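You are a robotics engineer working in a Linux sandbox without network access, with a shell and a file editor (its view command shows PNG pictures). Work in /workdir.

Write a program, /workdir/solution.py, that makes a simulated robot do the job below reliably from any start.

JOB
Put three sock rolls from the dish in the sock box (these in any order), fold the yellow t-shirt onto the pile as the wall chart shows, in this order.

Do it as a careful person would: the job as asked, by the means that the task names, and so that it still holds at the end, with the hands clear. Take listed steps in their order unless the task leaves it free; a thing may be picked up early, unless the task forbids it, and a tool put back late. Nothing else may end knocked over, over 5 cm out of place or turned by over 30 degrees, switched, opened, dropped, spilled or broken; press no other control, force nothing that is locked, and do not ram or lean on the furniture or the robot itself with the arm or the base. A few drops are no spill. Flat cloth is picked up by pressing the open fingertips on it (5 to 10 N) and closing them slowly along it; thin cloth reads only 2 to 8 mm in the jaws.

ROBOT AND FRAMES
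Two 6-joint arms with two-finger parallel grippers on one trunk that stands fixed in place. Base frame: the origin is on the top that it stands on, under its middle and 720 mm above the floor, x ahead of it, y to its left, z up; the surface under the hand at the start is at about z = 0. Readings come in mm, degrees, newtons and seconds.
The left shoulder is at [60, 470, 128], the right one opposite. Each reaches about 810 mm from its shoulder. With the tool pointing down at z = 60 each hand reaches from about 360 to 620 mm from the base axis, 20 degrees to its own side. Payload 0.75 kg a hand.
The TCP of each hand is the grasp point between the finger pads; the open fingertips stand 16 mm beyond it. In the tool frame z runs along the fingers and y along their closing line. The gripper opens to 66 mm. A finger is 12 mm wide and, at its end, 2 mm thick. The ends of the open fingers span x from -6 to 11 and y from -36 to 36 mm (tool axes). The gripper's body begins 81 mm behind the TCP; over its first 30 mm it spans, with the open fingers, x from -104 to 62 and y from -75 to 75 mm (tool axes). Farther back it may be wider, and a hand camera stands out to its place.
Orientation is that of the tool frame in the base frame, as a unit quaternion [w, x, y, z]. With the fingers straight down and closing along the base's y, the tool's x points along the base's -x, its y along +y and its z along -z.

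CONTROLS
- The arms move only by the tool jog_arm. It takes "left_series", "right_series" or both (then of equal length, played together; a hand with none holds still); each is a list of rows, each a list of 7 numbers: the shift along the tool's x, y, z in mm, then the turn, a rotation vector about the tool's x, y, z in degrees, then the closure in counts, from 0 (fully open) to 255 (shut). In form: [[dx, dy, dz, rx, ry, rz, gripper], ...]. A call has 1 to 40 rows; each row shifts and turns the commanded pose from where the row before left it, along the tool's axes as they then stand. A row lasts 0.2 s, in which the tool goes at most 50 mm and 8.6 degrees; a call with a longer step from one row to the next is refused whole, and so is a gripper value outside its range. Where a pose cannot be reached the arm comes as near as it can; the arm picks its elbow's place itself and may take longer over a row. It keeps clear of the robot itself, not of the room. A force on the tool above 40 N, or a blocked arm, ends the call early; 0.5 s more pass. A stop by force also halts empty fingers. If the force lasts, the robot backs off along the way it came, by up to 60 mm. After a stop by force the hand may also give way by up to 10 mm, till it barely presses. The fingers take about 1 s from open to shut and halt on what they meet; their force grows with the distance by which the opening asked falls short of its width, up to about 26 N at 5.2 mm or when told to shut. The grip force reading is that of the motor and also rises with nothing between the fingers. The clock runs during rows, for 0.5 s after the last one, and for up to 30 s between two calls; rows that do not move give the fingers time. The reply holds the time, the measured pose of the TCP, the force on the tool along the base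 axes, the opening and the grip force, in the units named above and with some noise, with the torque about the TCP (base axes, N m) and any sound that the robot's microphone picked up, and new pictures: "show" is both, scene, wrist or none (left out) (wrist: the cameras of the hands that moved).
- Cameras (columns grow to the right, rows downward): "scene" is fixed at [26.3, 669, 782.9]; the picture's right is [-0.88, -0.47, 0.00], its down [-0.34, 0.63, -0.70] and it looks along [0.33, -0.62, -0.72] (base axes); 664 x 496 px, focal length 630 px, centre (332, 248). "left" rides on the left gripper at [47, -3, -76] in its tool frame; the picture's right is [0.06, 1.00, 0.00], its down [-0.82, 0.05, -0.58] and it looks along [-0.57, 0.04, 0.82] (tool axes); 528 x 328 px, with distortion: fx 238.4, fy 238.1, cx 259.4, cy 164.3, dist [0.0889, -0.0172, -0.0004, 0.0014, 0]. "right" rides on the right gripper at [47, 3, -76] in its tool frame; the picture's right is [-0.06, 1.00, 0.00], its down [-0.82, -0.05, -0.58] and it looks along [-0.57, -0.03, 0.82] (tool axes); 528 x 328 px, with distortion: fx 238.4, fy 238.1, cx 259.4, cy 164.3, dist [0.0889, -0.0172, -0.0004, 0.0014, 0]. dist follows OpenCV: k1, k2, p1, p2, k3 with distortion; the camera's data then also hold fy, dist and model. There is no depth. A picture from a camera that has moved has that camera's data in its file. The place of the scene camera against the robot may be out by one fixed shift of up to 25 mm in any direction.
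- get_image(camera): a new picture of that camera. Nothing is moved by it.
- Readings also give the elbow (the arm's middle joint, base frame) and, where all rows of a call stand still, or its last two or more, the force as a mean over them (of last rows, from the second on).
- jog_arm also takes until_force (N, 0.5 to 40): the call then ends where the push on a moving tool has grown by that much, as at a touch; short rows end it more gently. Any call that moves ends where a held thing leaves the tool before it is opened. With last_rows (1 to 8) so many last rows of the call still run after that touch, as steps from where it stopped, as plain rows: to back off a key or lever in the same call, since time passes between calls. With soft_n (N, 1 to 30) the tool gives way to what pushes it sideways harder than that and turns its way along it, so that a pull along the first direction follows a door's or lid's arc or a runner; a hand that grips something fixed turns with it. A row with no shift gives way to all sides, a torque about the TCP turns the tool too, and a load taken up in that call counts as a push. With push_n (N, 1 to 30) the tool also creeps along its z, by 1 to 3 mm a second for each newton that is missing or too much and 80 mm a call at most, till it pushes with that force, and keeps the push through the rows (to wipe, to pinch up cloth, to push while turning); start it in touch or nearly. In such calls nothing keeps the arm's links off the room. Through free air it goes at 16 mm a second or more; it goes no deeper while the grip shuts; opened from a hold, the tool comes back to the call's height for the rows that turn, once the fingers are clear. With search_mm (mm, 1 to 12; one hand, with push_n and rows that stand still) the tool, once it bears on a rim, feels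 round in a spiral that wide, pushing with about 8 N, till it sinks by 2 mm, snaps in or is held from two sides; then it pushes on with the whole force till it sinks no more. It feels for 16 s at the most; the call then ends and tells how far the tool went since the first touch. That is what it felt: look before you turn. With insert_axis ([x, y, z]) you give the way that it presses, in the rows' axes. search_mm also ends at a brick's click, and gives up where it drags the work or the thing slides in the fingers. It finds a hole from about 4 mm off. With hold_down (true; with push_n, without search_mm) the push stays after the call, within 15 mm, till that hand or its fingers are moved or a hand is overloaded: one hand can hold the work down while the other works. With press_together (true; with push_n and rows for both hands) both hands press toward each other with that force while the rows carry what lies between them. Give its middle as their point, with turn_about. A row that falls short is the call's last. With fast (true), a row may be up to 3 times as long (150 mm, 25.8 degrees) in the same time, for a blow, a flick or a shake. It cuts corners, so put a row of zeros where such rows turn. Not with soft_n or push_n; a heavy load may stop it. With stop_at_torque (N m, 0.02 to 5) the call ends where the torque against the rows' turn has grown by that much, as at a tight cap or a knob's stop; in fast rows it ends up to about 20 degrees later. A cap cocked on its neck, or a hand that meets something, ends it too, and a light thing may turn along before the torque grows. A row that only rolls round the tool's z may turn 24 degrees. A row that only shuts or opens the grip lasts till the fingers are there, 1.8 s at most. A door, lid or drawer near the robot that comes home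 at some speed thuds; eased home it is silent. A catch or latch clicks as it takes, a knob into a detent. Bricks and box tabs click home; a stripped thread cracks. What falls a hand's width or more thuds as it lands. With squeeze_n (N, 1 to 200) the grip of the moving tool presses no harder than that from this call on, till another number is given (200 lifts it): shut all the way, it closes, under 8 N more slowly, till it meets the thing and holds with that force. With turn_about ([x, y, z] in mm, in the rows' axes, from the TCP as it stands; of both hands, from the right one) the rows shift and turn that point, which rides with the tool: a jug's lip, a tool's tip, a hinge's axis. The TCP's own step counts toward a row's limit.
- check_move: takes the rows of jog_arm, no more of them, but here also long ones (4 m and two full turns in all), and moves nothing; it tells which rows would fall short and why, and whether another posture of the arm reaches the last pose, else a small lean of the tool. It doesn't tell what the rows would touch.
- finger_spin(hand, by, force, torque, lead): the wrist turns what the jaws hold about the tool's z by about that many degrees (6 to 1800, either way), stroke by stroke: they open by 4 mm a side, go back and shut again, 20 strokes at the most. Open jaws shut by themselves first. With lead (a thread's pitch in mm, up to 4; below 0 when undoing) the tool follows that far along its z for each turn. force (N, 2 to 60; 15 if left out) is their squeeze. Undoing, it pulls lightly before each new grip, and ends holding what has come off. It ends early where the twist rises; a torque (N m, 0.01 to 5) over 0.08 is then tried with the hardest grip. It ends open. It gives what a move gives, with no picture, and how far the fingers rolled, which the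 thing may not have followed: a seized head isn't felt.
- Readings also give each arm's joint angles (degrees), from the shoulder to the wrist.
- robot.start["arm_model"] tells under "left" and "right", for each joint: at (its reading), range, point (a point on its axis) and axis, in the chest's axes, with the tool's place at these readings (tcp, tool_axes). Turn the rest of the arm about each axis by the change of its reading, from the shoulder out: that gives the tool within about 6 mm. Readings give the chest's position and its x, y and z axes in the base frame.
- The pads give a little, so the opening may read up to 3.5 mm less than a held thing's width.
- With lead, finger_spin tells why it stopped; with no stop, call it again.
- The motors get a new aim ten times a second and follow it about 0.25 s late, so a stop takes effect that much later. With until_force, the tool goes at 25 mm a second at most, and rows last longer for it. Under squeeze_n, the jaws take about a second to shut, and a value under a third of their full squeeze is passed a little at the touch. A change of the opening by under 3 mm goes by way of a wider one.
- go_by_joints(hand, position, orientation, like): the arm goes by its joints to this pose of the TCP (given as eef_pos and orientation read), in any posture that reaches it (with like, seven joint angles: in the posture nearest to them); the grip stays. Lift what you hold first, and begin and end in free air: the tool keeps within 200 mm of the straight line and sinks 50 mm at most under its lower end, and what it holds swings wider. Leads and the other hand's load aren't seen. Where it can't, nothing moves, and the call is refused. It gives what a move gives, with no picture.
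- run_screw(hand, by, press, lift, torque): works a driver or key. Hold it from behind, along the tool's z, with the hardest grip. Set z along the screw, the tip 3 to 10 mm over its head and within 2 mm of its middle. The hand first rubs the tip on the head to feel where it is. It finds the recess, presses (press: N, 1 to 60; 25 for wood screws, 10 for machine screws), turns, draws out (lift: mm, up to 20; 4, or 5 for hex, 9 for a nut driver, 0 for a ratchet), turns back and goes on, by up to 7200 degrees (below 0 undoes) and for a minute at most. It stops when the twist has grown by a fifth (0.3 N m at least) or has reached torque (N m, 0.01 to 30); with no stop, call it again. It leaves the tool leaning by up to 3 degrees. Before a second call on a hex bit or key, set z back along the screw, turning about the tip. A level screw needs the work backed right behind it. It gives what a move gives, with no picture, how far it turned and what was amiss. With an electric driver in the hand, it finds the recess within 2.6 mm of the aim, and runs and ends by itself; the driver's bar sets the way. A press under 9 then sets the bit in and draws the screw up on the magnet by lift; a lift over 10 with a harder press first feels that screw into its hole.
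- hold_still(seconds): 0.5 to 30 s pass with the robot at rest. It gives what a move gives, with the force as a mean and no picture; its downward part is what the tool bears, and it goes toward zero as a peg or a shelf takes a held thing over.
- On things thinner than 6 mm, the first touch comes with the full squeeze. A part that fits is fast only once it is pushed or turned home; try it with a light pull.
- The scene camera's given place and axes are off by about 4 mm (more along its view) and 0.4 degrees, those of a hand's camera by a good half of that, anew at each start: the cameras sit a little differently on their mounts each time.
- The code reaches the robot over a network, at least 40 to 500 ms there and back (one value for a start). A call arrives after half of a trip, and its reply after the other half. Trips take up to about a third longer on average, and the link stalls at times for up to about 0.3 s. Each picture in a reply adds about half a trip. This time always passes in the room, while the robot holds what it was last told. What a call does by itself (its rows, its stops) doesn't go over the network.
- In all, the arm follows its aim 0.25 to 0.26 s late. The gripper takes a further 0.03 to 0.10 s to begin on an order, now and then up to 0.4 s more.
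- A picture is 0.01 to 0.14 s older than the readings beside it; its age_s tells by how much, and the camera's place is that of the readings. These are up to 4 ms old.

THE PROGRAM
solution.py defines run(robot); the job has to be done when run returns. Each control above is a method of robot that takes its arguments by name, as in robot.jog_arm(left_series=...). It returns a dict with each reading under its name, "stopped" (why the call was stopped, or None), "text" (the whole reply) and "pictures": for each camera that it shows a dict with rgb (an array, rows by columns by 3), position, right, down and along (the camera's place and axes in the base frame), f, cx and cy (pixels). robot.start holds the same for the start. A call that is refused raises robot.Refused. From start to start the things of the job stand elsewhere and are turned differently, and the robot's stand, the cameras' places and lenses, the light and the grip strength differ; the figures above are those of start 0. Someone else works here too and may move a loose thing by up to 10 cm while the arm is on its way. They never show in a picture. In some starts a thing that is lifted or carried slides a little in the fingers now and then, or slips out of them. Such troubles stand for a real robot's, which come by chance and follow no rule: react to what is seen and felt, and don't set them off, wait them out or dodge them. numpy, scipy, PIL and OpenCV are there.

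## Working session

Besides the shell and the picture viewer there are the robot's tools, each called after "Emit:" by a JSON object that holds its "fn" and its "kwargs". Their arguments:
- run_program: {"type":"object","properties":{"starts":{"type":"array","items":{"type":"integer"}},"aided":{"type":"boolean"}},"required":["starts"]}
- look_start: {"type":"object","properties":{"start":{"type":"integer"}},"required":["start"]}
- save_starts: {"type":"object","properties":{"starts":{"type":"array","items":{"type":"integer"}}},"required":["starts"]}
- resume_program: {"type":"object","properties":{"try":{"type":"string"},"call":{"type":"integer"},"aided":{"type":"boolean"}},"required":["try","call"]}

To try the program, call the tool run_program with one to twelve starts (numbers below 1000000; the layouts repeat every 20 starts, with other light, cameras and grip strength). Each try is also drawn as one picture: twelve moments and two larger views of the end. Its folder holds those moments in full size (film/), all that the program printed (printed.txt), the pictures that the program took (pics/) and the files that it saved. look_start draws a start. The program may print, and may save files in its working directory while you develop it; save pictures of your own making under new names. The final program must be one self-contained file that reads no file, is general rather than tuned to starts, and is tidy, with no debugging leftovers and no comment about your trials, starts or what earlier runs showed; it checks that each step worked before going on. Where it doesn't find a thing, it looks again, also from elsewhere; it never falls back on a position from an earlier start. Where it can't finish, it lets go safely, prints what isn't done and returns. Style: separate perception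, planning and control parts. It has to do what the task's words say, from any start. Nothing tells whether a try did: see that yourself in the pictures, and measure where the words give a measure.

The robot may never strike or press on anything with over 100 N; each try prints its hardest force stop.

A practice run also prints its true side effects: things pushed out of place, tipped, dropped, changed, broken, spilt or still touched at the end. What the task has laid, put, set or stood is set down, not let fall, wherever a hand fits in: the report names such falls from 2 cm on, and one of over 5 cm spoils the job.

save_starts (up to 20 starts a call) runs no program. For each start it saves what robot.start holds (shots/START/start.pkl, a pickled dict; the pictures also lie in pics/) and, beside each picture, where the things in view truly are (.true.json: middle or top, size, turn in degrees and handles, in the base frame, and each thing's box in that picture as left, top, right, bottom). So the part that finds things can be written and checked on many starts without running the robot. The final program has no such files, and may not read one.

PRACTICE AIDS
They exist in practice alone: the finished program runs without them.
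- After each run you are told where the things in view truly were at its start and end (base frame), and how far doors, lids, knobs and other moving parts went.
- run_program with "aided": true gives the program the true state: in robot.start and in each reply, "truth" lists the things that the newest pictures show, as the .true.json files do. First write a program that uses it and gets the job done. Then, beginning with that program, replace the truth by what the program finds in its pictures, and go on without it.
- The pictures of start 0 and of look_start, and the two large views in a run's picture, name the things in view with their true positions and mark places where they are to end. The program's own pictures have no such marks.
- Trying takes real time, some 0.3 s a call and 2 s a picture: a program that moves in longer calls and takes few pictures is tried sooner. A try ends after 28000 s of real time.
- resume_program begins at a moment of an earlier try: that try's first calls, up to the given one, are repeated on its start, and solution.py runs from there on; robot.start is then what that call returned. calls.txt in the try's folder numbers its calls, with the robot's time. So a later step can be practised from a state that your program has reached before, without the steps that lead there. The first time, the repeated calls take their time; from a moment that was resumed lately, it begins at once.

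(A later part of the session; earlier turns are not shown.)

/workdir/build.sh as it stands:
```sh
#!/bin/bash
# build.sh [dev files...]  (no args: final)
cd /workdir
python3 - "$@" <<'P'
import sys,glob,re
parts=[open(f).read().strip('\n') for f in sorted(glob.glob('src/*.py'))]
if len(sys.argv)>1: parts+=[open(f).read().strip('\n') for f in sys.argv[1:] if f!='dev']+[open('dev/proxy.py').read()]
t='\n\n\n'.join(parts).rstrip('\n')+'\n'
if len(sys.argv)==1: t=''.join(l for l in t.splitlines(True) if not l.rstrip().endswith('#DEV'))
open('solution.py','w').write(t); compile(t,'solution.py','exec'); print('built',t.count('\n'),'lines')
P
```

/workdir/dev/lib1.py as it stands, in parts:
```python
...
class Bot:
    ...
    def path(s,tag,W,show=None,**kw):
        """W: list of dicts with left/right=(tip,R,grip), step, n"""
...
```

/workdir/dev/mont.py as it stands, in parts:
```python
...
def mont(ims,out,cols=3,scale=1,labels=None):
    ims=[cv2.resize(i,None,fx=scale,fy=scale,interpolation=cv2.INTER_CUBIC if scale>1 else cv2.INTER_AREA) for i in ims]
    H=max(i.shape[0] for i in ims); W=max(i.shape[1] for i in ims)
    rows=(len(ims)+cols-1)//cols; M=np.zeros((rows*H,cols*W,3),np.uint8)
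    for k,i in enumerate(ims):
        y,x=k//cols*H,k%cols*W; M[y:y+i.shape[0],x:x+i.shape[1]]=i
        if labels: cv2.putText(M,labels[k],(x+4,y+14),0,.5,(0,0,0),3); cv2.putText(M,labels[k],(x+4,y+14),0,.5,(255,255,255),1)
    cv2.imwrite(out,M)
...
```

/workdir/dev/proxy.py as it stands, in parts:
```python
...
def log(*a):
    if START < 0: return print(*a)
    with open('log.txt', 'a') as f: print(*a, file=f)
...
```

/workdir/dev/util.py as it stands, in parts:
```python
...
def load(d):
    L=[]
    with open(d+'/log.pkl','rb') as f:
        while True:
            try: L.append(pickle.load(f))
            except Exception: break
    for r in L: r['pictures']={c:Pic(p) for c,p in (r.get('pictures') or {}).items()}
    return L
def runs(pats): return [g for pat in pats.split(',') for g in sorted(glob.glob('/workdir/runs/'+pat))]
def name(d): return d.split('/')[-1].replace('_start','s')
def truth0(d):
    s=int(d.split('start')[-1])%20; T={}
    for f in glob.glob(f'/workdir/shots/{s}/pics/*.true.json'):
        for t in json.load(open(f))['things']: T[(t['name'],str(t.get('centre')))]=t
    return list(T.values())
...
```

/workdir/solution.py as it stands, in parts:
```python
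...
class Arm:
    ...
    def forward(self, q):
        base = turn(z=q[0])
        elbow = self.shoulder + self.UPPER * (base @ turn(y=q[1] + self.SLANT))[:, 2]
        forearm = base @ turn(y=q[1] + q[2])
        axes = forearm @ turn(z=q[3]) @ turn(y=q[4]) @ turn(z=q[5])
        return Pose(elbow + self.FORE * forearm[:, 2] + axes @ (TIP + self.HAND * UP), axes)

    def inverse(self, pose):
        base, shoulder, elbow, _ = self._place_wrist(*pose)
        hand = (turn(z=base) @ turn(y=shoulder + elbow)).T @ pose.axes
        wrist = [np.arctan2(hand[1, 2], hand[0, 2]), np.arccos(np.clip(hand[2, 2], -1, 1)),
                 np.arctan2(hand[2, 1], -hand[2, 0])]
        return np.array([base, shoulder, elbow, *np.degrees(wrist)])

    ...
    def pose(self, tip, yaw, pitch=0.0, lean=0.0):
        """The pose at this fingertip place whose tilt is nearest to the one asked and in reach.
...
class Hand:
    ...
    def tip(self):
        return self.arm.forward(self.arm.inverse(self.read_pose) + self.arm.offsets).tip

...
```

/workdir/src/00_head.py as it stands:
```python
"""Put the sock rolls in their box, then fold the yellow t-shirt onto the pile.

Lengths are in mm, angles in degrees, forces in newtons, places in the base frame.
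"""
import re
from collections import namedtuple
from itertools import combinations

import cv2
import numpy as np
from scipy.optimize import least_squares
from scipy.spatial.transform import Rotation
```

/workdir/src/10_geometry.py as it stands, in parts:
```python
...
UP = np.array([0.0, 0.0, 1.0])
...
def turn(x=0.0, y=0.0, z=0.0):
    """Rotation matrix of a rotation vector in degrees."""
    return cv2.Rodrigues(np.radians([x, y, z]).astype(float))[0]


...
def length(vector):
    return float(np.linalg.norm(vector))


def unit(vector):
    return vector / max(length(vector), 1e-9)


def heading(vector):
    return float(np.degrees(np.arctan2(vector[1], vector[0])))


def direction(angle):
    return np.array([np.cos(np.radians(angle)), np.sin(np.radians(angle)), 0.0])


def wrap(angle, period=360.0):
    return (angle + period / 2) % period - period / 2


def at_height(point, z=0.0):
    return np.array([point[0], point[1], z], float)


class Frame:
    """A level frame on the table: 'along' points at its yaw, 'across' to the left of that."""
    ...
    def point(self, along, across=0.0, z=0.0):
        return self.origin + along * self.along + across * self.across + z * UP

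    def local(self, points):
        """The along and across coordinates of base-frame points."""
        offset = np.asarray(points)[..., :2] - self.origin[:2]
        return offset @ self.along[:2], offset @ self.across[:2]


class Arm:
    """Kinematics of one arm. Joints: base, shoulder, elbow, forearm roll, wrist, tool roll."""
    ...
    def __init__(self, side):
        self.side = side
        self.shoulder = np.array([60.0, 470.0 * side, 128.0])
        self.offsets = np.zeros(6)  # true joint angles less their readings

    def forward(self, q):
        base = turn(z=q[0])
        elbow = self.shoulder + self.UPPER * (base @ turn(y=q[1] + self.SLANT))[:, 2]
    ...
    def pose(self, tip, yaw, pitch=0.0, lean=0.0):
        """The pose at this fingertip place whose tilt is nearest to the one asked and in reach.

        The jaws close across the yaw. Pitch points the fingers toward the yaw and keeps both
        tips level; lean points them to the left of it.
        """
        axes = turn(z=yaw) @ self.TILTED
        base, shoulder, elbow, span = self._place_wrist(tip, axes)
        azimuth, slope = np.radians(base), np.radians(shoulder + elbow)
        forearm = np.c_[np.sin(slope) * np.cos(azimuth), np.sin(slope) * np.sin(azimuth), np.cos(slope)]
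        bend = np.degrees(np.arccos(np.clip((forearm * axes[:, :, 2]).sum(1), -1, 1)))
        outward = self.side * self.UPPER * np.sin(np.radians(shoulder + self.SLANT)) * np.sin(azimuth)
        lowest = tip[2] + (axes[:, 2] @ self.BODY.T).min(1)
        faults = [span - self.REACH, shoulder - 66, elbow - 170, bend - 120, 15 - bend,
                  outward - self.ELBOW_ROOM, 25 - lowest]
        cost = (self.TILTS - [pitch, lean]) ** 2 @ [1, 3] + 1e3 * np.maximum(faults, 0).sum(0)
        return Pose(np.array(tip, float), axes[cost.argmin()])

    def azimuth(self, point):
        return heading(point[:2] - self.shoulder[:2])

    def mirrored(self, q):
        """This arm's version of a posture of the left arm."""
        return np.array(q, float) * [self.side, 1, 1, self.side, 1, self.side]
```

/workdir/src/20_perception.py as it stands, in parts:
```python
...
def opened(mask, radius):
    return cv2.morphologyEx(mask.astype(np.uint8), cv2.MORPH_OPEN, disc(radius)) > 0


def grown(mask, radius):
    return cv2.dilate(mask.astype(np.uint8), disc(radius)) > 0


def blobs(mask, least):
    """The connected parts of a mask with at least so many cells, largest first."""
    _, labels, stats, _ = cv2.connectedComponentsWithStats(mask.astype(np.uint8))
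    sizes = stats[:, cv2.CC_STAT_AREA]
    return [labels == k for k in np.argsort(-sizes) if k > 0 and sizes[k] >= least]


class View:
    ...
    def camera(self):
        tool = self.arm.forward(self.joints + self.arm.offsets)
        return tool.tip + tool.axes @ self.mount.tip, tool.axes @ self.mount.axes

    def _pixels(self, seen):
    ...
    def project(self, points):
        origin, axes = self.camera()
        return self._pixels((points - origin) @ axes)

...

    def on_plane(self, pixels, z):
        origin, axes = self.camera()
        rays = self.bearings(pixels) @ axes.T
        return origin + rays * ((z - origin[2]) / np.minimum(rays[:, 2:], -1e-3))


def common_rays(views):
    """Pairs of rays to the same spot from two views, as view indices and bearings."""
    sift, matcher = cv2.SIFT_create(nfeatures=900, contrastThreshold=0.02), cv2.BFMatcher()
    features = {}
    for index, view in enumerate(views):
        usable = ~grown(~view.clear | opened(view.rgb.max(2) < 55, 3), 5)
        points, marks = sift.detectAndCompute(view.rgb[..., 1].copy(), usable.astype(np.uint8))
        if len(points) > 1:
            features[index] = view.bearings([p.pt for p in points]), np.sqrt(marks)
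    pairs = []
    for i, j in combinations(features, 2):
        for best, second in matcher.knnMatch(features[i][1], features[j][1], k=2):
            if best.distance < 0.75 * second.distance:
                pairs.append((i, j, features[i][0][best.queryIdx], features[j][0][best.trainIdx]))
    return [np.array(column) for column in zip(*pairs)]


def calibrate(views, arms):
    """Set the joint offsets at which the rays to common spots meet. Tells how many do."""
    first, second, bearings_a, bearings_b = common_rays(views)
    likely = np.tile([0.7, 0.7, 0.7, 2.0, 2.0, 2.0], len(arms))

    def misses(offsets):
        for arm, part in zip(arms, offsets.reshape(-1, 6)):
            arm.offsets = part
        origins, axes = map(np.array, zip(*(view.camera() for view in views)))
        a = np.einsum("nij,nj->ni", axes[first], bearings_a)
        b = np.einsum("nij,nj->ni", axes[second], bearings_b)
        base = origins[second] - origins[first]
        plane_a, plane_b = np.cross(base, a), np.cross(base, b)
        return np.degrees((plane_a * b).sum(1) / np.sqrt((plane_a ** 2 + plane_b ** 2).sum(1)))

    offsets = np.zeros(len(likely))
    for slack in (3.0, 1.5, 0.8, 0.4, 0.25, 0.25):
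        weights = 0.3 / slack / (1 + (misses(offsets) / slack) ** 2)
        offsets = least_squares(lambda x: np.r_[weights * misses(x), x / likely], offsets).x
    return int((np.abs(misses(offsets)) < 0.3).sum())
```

View /workdir/tmp/m.png

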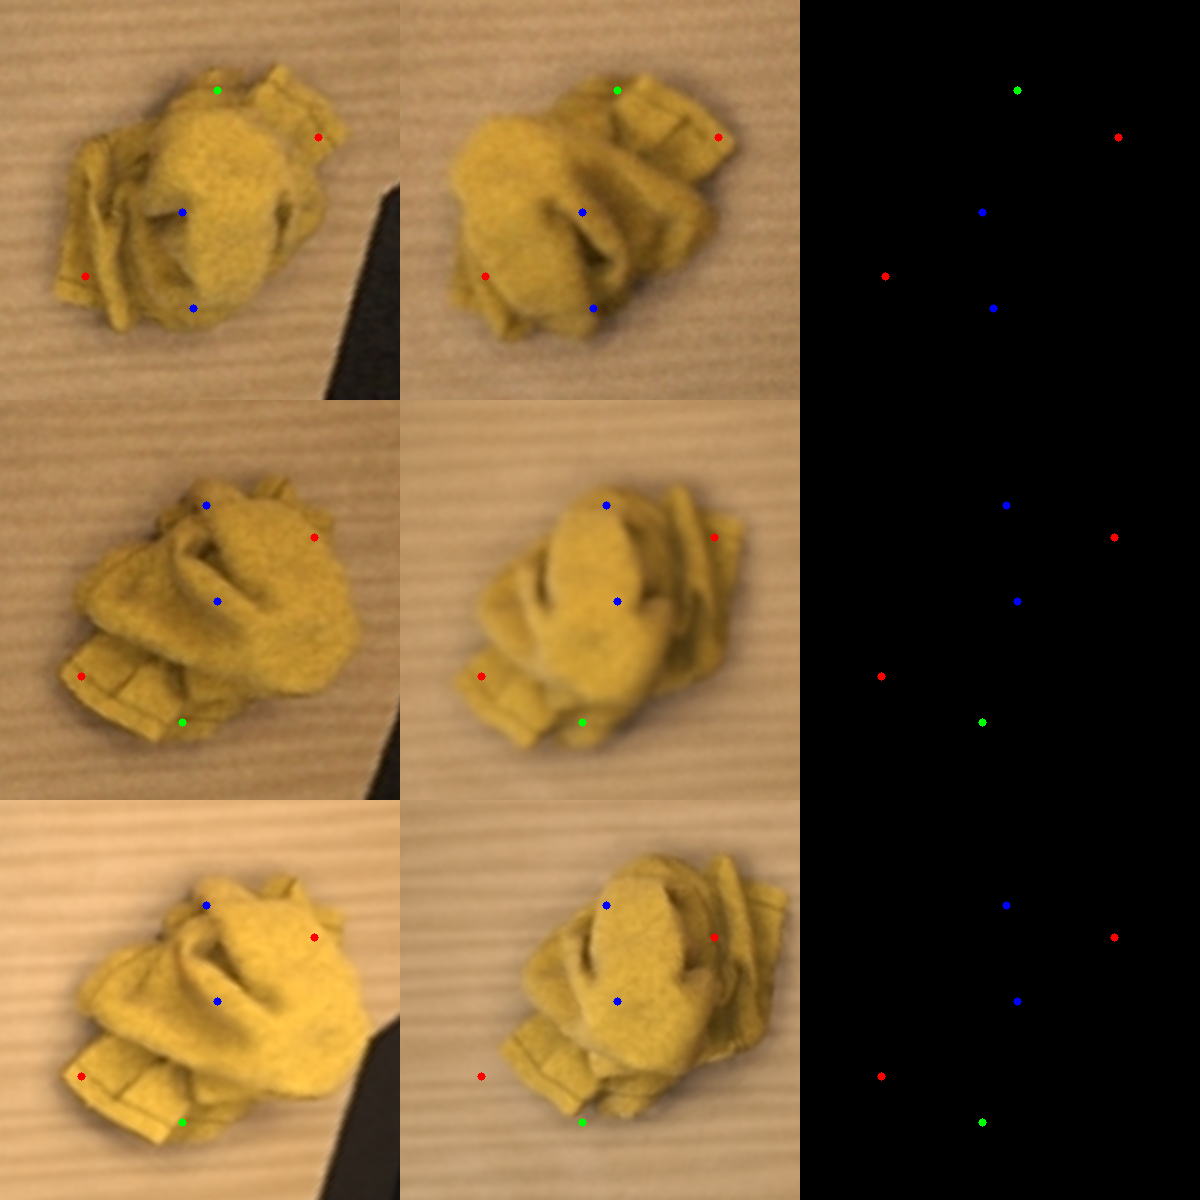

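```bash
cd /workdir; python3 - <<'E'
s=open('src/10_geometry.py').read()
s=s.replace("""        self.offsets = np.zeros(6)  # true joint angles less their readings
""","""        self.offsets = np.zeros(6)  # true joint angles less their readings
        self.camera_error = np.zeros(6)  # the camera's turn and shift on its mount
        self.table_tint = np.zeros(2)  # how this arm's camera sees the table's colour
""")
s=s.replace("""        outward = self.side * self.UPPER * np.sin(np.radians(shoulder + self.SLANT)) * np.sin(azimuth)
""","""        elbow_radius = self.UPPER * np.sin(np.radians(shoulder + self.SLANT))
        wrist_radius = elbow_radius + self.FORE * np.sin(slope)
""")
s=s.replace("""                  outward - self.ELBOW_ROOM, 25 - lowest]""","""                  110 - wrist_radius, 25 - lowest,
                  self.side * elbow_radius * np.sin(azimuth) - self.ELBOW_ROOM]""")
s=s.replace("""    def mirrored(self, q):""","""    def easy_yaw(self, point, yaw):
        \"\"\"Of the two yaws with this closing line, the one that faces away from the shoulder.\"\"\"
        return self.azimuth(point) + wrap(yaw - self.azimuth(point), 180)

    def mirrored(self, q):""")
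open('src/10_geometry.py','w').write(s)

s=open('src/20_perception.py').read()
s=s.replace("""        return tool.tip + tool.axes @ self.mount.tip, tool.axes @ self.mount.axes
""","""        twist, shift = self.arm.camera_error.reshape(2, 3)
        return tool.tip + tool.axes @ (self.mount.tip + shift), tool.axes @ self.mount.axes @ turn(*twist)
""")
a=s.index("    def on_plane"); b=s.index("def common_rays")
s=s[:a]+'''    def tints(self):
        """The log ratios red to green and green to blue, which shadows hardly change."""
        return -np.diff(np.log(cv2.GaussianBlur(self.rgb.astype(np.float32), (0, 0), 0.8) + 6))

    def robot_parts(self):
        """Pixels that show the fingers or something else dark and grey."""
        red, yellow = np.moveaxis(self.tints(), 2, 0)
        dark = (self.rgb.max(2) < 62) & (np.abs(red - 0.1) < 0.22) & (np.abs(yellow - 0.1) < 0.25)
        return ~self.clear | opened(dark, 3)

    def sample(self, image, points):
        """The image's values where the points of a two-dimensional array appear; 0 outside."""
        pixels = np.clip(self.project(points), -9, 9999).astype(np.float32)
        return cv2.remap(image.astype(np.float32), pixels[..., 0], pixels[..., 1], cv2.INTER_LINEAR)


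'''+s[b:]
s=s.replace("usable = ~grown(~view.clear | opened(view.rgb.max(2) < 55, 3), 5)","usable = ~grown(view.robot_parts(), 5)")
a=s.index("def calibrate")
s=s[:a]+'''def calibrate(views, arms):
    """Set the joint and camera errors at which the rays to common spots meet; tell how many do."""
    first, second, bearings_a, bearings_b = common_rays(views)
    likely = np.tile([0.8, 0.4, 0.4, 2.0, 1.5, 2.5] + [0.15] * 3 + [1.5] * 3, len(arms))

    def misses(errors):
        for arm, part in zip(arms, errors.reshape(-1, 2, 6)):
            arm.offsets, arm.camera_error = part
        origins, axes = map(np.array, zip(*(view.camera() for view in views)))
        a = np.einsum("nij,nj->ni", axes[first], bearings_a)
        b = np.einsum("nij,nj->ni", axes[second], bearings_b)
        base = origins[second] - origins[first]
        plane_a, plane_b = np.cross(base, a), np.cross(base, b)
        return np.degrees((plane_a * b).sum(1) / np.sqrt((plane_a ** 2 + plane_b ** 2).sum(1) + 1))

    errors = np.zeros(len(likely))
    for slack in (4.0, 2.0, 1.0, 0.5, 0.3, 0.2, 0.2, 0.2):
        excess = (misses(errors) / slack) ** 2
        weights = 1 / (slack * np.sqrt((1 + excess) * (1 + excess / 4)))
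        errors = least_squares(lambda x: np.r_[weights * misses(x), x / likely], errors,
                               x_scale=likely, max_nfev=4).x
    return int((np.abs(misses(errors)) < 0.3).sum())


# ---------------------------------------------------------------------------
# Perception: things on the table
# ---------------------------------------------------------------------------

CELL = 2.0
GRID = np.stack(np.meshgrid(np.arange(-60, 690, CELL), np.arange(-640, 590, CELL), 0.0,
                            indexing="ij"), -1)[:, :, 0]

# Positive where a pixel's tints, less the table's, are those of the colour.
COLOURS = {
    "yellow": lambda red, yellow: yellow - 0.27,
    "red": lambda red, yellow: np.minimum(red - 0.36, -yellow),
    "pink": lambda red, yellow: np.minimum(red - 0.05, -yellow - 0.22),
    "blue": lambda red, yellow: -red - 0.36,
}
SOCK_AREA, BOX_RIM, PILE_TOP = 2500.0, 55.0, 42.0

# Half of the spread shirt's outline without the sleeve, from the middle of the hem.
HALF_WIDTH, SHIRT_LENGTH = 156.0, 428.0
HEM_END = [(0, 0), (0, HALF_WIDTH), (110, HALF_WIDTH)]
FLANK = [(110, HALF_WIDTH), (210, HALF_WIDTH)]
COLLAR_END = [(415, 0), (SHIRT_LENGTH, 55), (398, 120)]

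Block = namedtuple("Block", "frame length width")


def learn_table_tint(views, arm):
    samples = []
    for view in (view for view in views if view.arm is arm):
        spots = GRID[80:350:4, 50:570:4]
        samples.append(view.sample(view.tints(), spots)[view.sample(view.clear, spots) > 0.99])
    arm.table_tint = np.median(np.concatenate(samples), axis=0)


def top_view(view, colour, z=0.0):
    """On the table's grid at a height: 1 where the colour shows, -1 where another, 0 unseen."""
    score = COLOURS[colour](*np.moveaxis(view.tints() - view.arm.table_tint, 2, 0))
    layers = view.sample(np.dstack([score, ~grown(view.robot_parts(), 1)]), GRID + z * UP)
    return (np.sign(layers[..., 0]) * (layers[..., 1] > 0.99)).astype(np.int8)


def outline_points(*polylines):
    """Evenly spaced (along, across) points on half outlines and on their mirror images."""
    legs = [np.linspace(a, b, int(length(np.subtract(b, a)) / 10), endpoint=False)
            for line in polylines for a, b in zip(line, line[1:])]
    return np.concatenate(legs + [leg * [1, -1] for leg in legs])


class Patch:
    """A connected area on the table's grid."""

    def __init__(self, mask):
        self.mask = mask
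        self.area, self.centre = mask.sum() * CELL ** 2, GRID[mask].mean(0)
        contours, _ = cv2.findContours(mask.astype(np.uint8), cv2.RETR_EXTERNAL, cv2.CHAIN_APPROX_NONE)
        self.contour = max(contours, key=len)
        self.rim = tuple(self.contour[:, 0, ::-1].T)
        self.outline = GRID[self.rim]

    def corners(self):
        hull = cv2.approxPolyDP(cv2.convexHull(self.contour), 5 / CELL, True)
        return GRID[tuple(hull[:, 0, ::-1].T)]

    def extreme(self, toward, near=None, within=np.inf):
        """The outline's farthest point in a direction, optionally only of those near a place."""
        points = self.outline
        if near is not None:
            distances = np.linalg.norm(points - at_height(near), axis=1)
            points = points[distances <= max(within, distances.min() + 5)]
        return points[points @ toward >= (points @ toward).max() - 1.5].mean(0)

    def fit(self, frame, template):
        """The frame near the given one that lays the template on the outline, and the gaps."""
        tree = cKDTree(self.outline)

        def gaps(x):
            moved = Frame(x, x[2])
            return tree.query(moved.origin + template @ [moved.along, moved.across])[0]

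        x = minimize(lambda x: np.log1p((gaps(x) / 6) ** 2).mean(), [*frame.origin[:2], frame.yaw],
                     method="Nelder-Mead", options={"xatol": 0.1, "initial_simplex": np.add(
                         [*frame.origin[:2], frame.yaw], np.eye(4, 3) * [8, 8, 2])}).x
        return Frame(x, x[2]), gaps(x)


def largest_patch(mask, least_area):
    parts = blobs(opened(mask, 1), least_area / CELL ** 2)
    return Patch(parts[0]) if parts else None


def find_block(view, colour, low, high):
    """The rectangle round a coloured thing that reaches from one height to another."""
    seen = top_view(view, colour, high)
    patch = largest_patch(seen > 0, 14000)
    if patch is None:
        return None
    upper = patch.outline[~grown(seen == 0, 2)[patch.rim]]
    if len(upper) < 0.6 * len(patch.outline):
        return None
    origin = view.camera()[0]
    lower = origin + (upper - origin) * (origin[2] - low) / (origin[2] - high)

    def reaches(yaw):
        """How far the outline's rays are sure to be from the middle, toward the four sides."""
        sides = np.array([direction(yaw + angle) for angle in (0, 90, 180, 270)]).T
        return np.minimum((upper - patch.centre) @ sides, (lower - patch.centre) @ sides)

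    yaw = cv2.minAreaRect(patch.outline[:, :2].astype(np.float32))[2]
    yaw = least_squares(lambda x: (reaches(x[0]) - x[1:]).max(1),
                        [yaw, *np.percentile(reaches(yaw), 92, axis=0)], loss="cauchy", f_scale=2).x[0]
    front, left, back, right = np.percentile(reaches(yaw), 97, axis=0)
    middle = Frame(patch.centre, yaw).point((front - back) / 2, (left - right) / 2)
    if front + back > left + right:
        return Block(Frame(middle, yaw), front + back, left + right)
    return Block(Frame(middle, yaw + 90), left + right, front + back)


def find_box(view):
    return find_block(view, "blue", 0.0, BOX_RIM)


def find_socks(view):
    """A frame for each sock roll that is seen whole, along its length."""
    seen, socks = top_view(view, "red", 22.0), []
    unseen = grown(seen == 0, 1)
    for blob in blobs(opened(seen > 0, 2), 0.5 * SOCK_AREA / CELL ** 2):
        points = GRID[blob]
        ray = unit(view.camera()[0] - points.mean(0))
        count = max(1, round(len(points) * CELL ** 2 * ray[2] / SOCK_AREA))
        if count > 3 or unseen[blob].sum() > 12:
            continue
        _, labels, _ = cv2.kmeans(points.astype(np.float32), count, None,
                                  (cv2.TERM_CRITERIA_MAX_ITER, 20, 0), 4, cv2.KMEANS_PP_CENTERS)
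        for part in (points[labels[:, 0] == k] for k in range(count)):
            slant = ray[:2] / ray[2] * 9.0  # the roll's height smears it along the line of sight
            spread = np.cov(part[:, :2].T) - np.outer(slant, slant)
            socks.append(Frame(part.mean(0), heading(np.linalg.eigh(spread)[1][:, 1])))
    return socks


def collar_first(view, colour, block, z):
    """The block turned so that it points at the end where the shoulders slope off."""
    along, across = block.frame.local(GRID)
    ends = (np.abs(np.abs(along) - block.length / 2 + 10) < 10) & (np.abs(across) < block.width / 2)
    bare = ends & (top_view(view, colour, z) < 0)
    if bare[along > 0].sum() >= bare[along < 0].sum():
        return block
    return block._replace(frame=Frame(block.frame.origin, block.frame.yaw + 180))


def find_pile(view):
    pile = find_block(view, "pink", PILE_TOP - 16, PILE_TOP - 5)
    return pile and collar_first(view, "pink", pile, PILE_TOP - 8)


def find_cloth(views, z=4.0):
    """The shirt's footprint: where some view shows yellow and none shows anything else."""
    seen = np.array([top_view(view, "yellow", z) for view in views])
    return largest_patch((seen.max(0) > 0) & (seen.min(0) >= 0), 6000)


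def refine_cloth(cloth, view, z=4.0):
    """The footprint with what a view from close by shows of it put in."""
    seen = top_view(view, "yellow", z)
    near = np.linalg.norm(GRID - at_height(view.camera()[0]), axis=2) < 150
    return largest_patch(np.where(near & (seen != 0), seen > 0, cloth.mask), 6000) or cloth


def find_hems(cloth):
    """Frames at the cloth's square ends of the hem's width, pointing into it; the best first."""
    found = []
    for a, b in combinations(cloth.corners(), 2):
        if abs(length(b - a) - 2 * HALF_WIDTH) < 50:
            frame = Frame((a + b) / 2, heading(b - a) + 90)
            frame = Frame(frame.origin, frame.yaw + 180 * (frame.local(cloth.centre)[0] < 0))
            if frame.local(cloth.outline)[0].min() > -45:
                frame, gaps = cloth.fit(frame, outline_points(HEM_END))
                found.append((gaps.mean(), frame))
    log("hems", [(round(m, 1), f.origin, round(f.yaw)) for m, f in found])  #DEV
    return [frame for misfit, frame in sorted(found, key=lambda entry: entry[0]) if misfit < 8]


def find_spread_shirt(cloth, hems):
    """The frame from the hem's middle toward the collar, if the body lies flat."""
    for hem in hems:
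        frame, gaps = cloth.fit(hem, outline_points(HEM_END, FLANK, COLLAR_END))
        log("body", frame.origin, round(frame.yaw, 1), gaps.mean().round(1), gaps.max().round(1), cloth.area)  #DEV
        if gaps.mean() < 5 and np.percentile(gaps, 95) < 15:
            return frame
    return None
'''
open('src/20_perception.py','w').write(s)
s=open('src/00_head.py').read()
s=s.replace("import least_squares\n","import least_squares, minimize\nfrom scipy.spatial import cKDTree\n")
open('src/00_head.py','w').write(s)
E
echo "def run(robot): pass" > dev/x_none.py; ./build.sh dev/x_none.py
cat > tmp/f7.py <<'E'
import sys,time,os; sys.path.insert(0,'dev'); sys.path.insert(0,'tmp')
from util import *; from mont import mont
import solution as S
ims=[]
for d in runs('007*'):
    L=load(d); arms={'left':S.Arm(1),'right':S.Arm(-1)}
    V=[view(S,r,h,arms[h]) for r in L for h in arms if h in r['pictures']]
    V=V[:20] if V[-1].joints[1]<-20 else V[:20]+V[22:]
    t=time.time(); n=S.calibrate(V,list(arms.values()))
    for a in arms.values(): S.learn_table_tint(V,a)
    T={t['name']:t for t in truth0(d) if 'centre' in t}; TS=[t for t in truth0(d) if t['name']=='sock roll']
    def err(b,t,per=180,off=0): return None if b is None else np.r_[b.frame.origin[:2]-t['centre'][:2],S.wrap(b.frame.yaw-t['yaw']-off,per),b.length,b.width].round().astype(int).tolist()
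    def es(s):
        t=min(TS,key=lambda t:S.length(s.origin[:2]-t['centre'][:2])); return np.r_[s.origin[:2]-t['centre'][:2],S.wrap(s.yaw-t['yaw']-90,180)].round().astype(int).tolist()
    print(name(d),n,'%.1fs'%(time.time()-t),'box',[err(S.find_box(V[i]),T['sock box']) for i in (18,11,13)],'pile',[err(S.find_pile(V[i]),T['folded pink t-shirt'],360,90) for i in (19,17,9)] if 'folded pink t-shirt' in T else '',[es(s) for s in S.find_socks(V[18])])
    if len(ims)<4:
        c=T['folded pink t-shirt']['centre']; X,Y=np.meshgrid(np.arange(c[0]+170,c[0]-170,-1),np.arange(c[1]+170,c[1]-170,-1),indexing='ij'); ims.append(V[19].sample(V[19].rgb[...,::-1],np.dstack([X,Y,X*0+38])).astype(np.uint8))
mont(ims,'tmp/m.png',4,1)
E
python3 -c "
import json;print(json.load(open('/workdir/shots/5/pics/000_scene.true.json'))['things'][0])"; python3 tmp/f7.py
```

```text
built 696 lines
{'name': 'sock roll', 'centre': [448.0, 243.0, 22.0], 'size': [40.0, 64.0, 35.0], 'yaw': -82.0, 'tilt': 0, 'foot_top_z': [4.0, 39.0], 'box': [211, 238, 237, 267]}
007s20 864 6.1s box [[1, -1, 0, 217, 128], [-5, 5, 2, 199, 116], [0, 1, 0, 186, 122]] pile [[-25, 2, -178, 184, 180], [38, -13, -88, 172, 119], [-5, -4, 2, 195, 173]] [[3, -3, -1], [3, -2, 0]]
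007s21 1138 5.2s box [[7, 1, 0, 216, 128], [6, -1, 3, 193, 115], [7, 13, 1, 211, 117]] pile [[-2, 1, -178, 216, 174], [14, 3, 1, 189, 172], [16, 3, -89, 171, 170]] [[7, 1, 0], [7, 0, -1], [7, 0, 0]]
007s22 1080 3.8s box [[5, -3, 0, 218, 128], [0, 6, 2, 199, 116], [4, 16, 1, 216, 121]] pile [[1, -1, 0, 217, 182], None, None] [[7, -4, 0], [8, -3, 0], [7, -4, -3]]
007s23 1087 3.6s box [[1, -1, 1, 217, 129], [-3, 5, 1, 199, 117], [-3, 20, 3, 216, 121]] pile [[-14, 3, -179, 197, 177], [25, -6, -89, 172, 155], [-6, -2, 1, 206, 173]] [[4, -1, 0], [3, -1, 0], [3, -1, -1]]
007s24 836 3.1s box [[1, 2, 0, 218, 128], [1, 5, 0, 204, 126], [1, 2, 1, 190, 123]] pile [[-9, 1, -180, 207, 180], [53, -17, -88, 172, 97], [-4, -3, 2, 200, 173]] [[3, 2, 0], [3, 2, 0], [3, 2, -1]]
007s25 1066 4.3s box [[-2, 1, 1, 217, 128], [-10, 11, 3, 203, 119], [-4, 23, 1, 218, 126]] pile [[2, 1, -178, 217, 180], [50, -3, -87, 173, 122], [23, -5, -88, 174, 171]] [[1, 3, 1], [2, 2, 1], [-2, 2, -8]]
007s26 896 4.7s box [[4, 1, 0, 214, 126], [-4, 2, 3, 202, 117], [1, 14, 1, 212, 122]] pile [[-10, 1, -177, 200, 173], [12, 0, 2, 187, 170], [-3, -2, 1, 203, 172]] [[6, 0, -1], [5, 0, 0], [5, -1, -1]]
007s27 1113 4.4s box [[-6, -1, 1, 216, 127], [-11, 4, 3, 200, 115], [-10, 17, 2, 217, 119]] pile [[-16, 5, -179, 198, 179], [38, -6, -87, 171, 121], [-9, 2, 2, 199, 172]] [[-4, 0, 0], [-5, 0, 0]]
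007s28 984 3.2s box [[-3, 3, 1, 215, 128], [-11, 10, 4, 199, 118], [-6, 17, 2, 204, 120]] pile [[-32, 21, -88, 179, 149], [26, -5, -87, 173, 155], [-3, 7, 3, 204, 173]] [[0, 5, 1], [-2, 5, 0], [-1, 4, 1]]
007s29 1317 4.1s box [[-4, -1, 0, 216, 127], [-12, 1, 2, 199, 120], [-4, 3, 0, 188, 126]] pile [[-26, 2, -178, 184, 178], [34, -15, -87, 170, 120], [-9, -4, 2, 192, 169]] [[-2, -2, -1], [-1, -2, 4]]
007s30 757 3.4s box [[-3, 0, 1, 217, 128], [-10, 9, 3, 203, 117], [-5, 17, 1, 211, 123]] pile [[-5, 3, -178, 216, 179], [30, 11, -88, 175, 148], [30, 10, -88, 173, 143]] [[-1, 1, 0], [0, 1, 0]]
007s31 695 4.3s box [[2, 4, 0, 217, 129], [-7, 2, 2, 200, 116], [-2, 16, 1, 220, 125]] pile [[0, 0, 1, 217, 179], None, None] [[2, 4, 2], [2, 4, 0], [0, 3, -9]]
```

```bash
cd /workdir; cat > tmp/f8.py <<'E'
import sys,time,os; sys.path.insert(0,'dev'); sys.path.insert(0,'tmp')
from util import *
import solution as S
rng=np.random.default_rng(0); L=load('runs/007_start20')
V=[view(S,[r for r in L if h in r['pictures']][3],h) for h in ('left','right')]
F=np.r_[np.c_[np.full(70,709),rng.uniform(-280,260,70),rng.choice([90,130,190,220,290,400,400],70)],rng.normal([450,320,20],[25,60,5],(8,3)),rng.normal([280,320,50],[50,80,5],(4,3)),rng.normal([285,-60,50],[50,50,20],(6,3)),rng.normal([380,-450,40],[80,70,2],(3,3))]
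pr=np.tile([0.8, 0.4, 0.4, 2.0, 1.5, 2.5] + [0.15] * 3 + [1.5] * 3,2)
def cand(q):
    out=[]
    for k,v in enumerate(V):
        v.joints=v.arm.mirrored(q); v.arm.offsets=np.zeros(6); v.arm.camera_error=np.zeros(6); uv=v.project(F); o=v.camera()[0]
        d=np.linalg.norm(F-o,axis=1); inc=np.where(np.arange(len(F))<70,np.abs((F-o)[:,0]),np.abs((F-o)[:,2]))/d
        vis=(v.sample(v.clear,F[None])[0]>.99)&(inc>.62)&(d<680); J=np.zeros((len(F),2,27))
        for i in range(12):
            e=np.zeros(12); e[i]=.01; v.arm.offsets,v.arm.camera_error=e[:6],e[6:]; J[:,:,12*k+i]=(v.project(F)-uv)/.01
        v.arm.offsets=np.zeros(6); v.arm.camera_error=np.zeros(6)
        for i in range(3): J[:,:,24+i]=(v.project(F+np.eye(3)[i]*.1)-uv)/.1
        J*=vis[:,None,None]/.9; out.append(np.einsum('nij,nik->njk',J,J))
    return sum(out)
T=[]
for k,v in enumerate(V):
    a=v.arm
    for p in ([150,100*a.side,0],[480,150*a.side,0],[380,420*a.side,0]):
        P=a.pose(np.array(p,float),0); J=np.zeros((3,24))
        for i in range(6): J[:,12*k+i]=(a.forward(a.inverse(P)+np.eye(6)[i]*.01).tip-p)/.01
        T.append(J)
T=np.vstack(T)
def score(H):
    I=np.diag(pr**-2.)+(H[:,:24,:24]-H[:,:24,24:]@np.linalg.inv(H[:,24:,24:]+1e-7*np.eye(3))@H[:,24:,:24]).sum(0)
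    return np.sqrt(np.diag(T@np.linalg.inv(I)@T.T).mean())
A=V[0].arm; C=[]
while len(C)<500:
    q=rng.uniform([-65,-35,35,-60,25,-155],[10,35,125,60,118,110]).round(); P=A.forward(q); t=P.tip; B=t+np.r_[S.Arm.BODY,S.Arm.BODY*[1.2,1,1.8]]@P.axes.T
    e=305.94*np.sin(np.radians(q[1]+11.31)); wr=e+300*np.sin(np.radians(q[1]+q[2]))
    if wr>150 and e*np.sin(np.radians(q[0]))<60 and 160<t[1]<440 and 220<t[0]<540 and 230<t[2]<500 and B[:,1].min()>70 and B[:,1].max()<560 and B[:,2].max()<650 and B[:,2].min()>200: C.append((q,cand(q)))
old=[[-31,-5,63,-2,112,8],[-58,-13,91,21,88,-56],[-41,-6,100,6,42,-9],[-63,-2,83,5,100,-102],[-25,27,38,-22,103,90],[0,1,68,-21,111,87],[-37,-15,104,-8,79,33],[-40,29,39,0,112,-110],[-12,-21,75,-20,90,-154],[-30,-27,45,10,102,140]]
print('old',score(sum(cand(q) for q in old)))
H=cand([-19,-12,38,-59,100,-140])+cand([-20,-12,85,0,108,-20])
for i in range(9):
    s,k=min((score(H+h),k) for k,(q,h) in enumerate(C)); q,h=C.pop(k); H=H+h; print(round(s,2),q.astype(int).tolist(),A.forward(q).tip.round(),A.forward(q).axes[:,2])
E
python3 tmp/f8.py
```

```text
old 0.7898663287356393
2.7 [-50, -21, 118, 17, 44, -1] [339. 207. 230.] [ 0.6 -0.4 -0.7]
1.36 [3, -12, 101, -53, 101, 12] [323. 315. 311.] [-0.1 -0.8 -0.6]
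0.75 [-50, -7, 55, 3, 117, -30] [259. 246. 425.] [ 0.2 -0.2 -1. ]
0.58 [-53, -23, 95, -15, 72, -49] [225. 160. 352.] [ 0.2 -0.6 -0.8]
0.48 [-60, -24, 93, 59, 64, -58] [372. 261. 472.] [ 1.  -0.1 -0.3]
0.39 [-23, 8, 42, -4, 97, -3] [465. 282. 428.] [ 0.5 -0.3 -0.8]
0.34 [-39, -25, 115, -29, 25, -72] [359. 168. 346.] [ 0.6 -0.7 -0.4]
0.31 [-12, -34, 121, -7, 37, 41] [409. 381. 305.] [ 0.8 -0.2 -0.6]
0.28 [-33, 9, 48, -14, 107, -19] [378. 203. 376.] [ 0.1 -0.3 -0.9]
```

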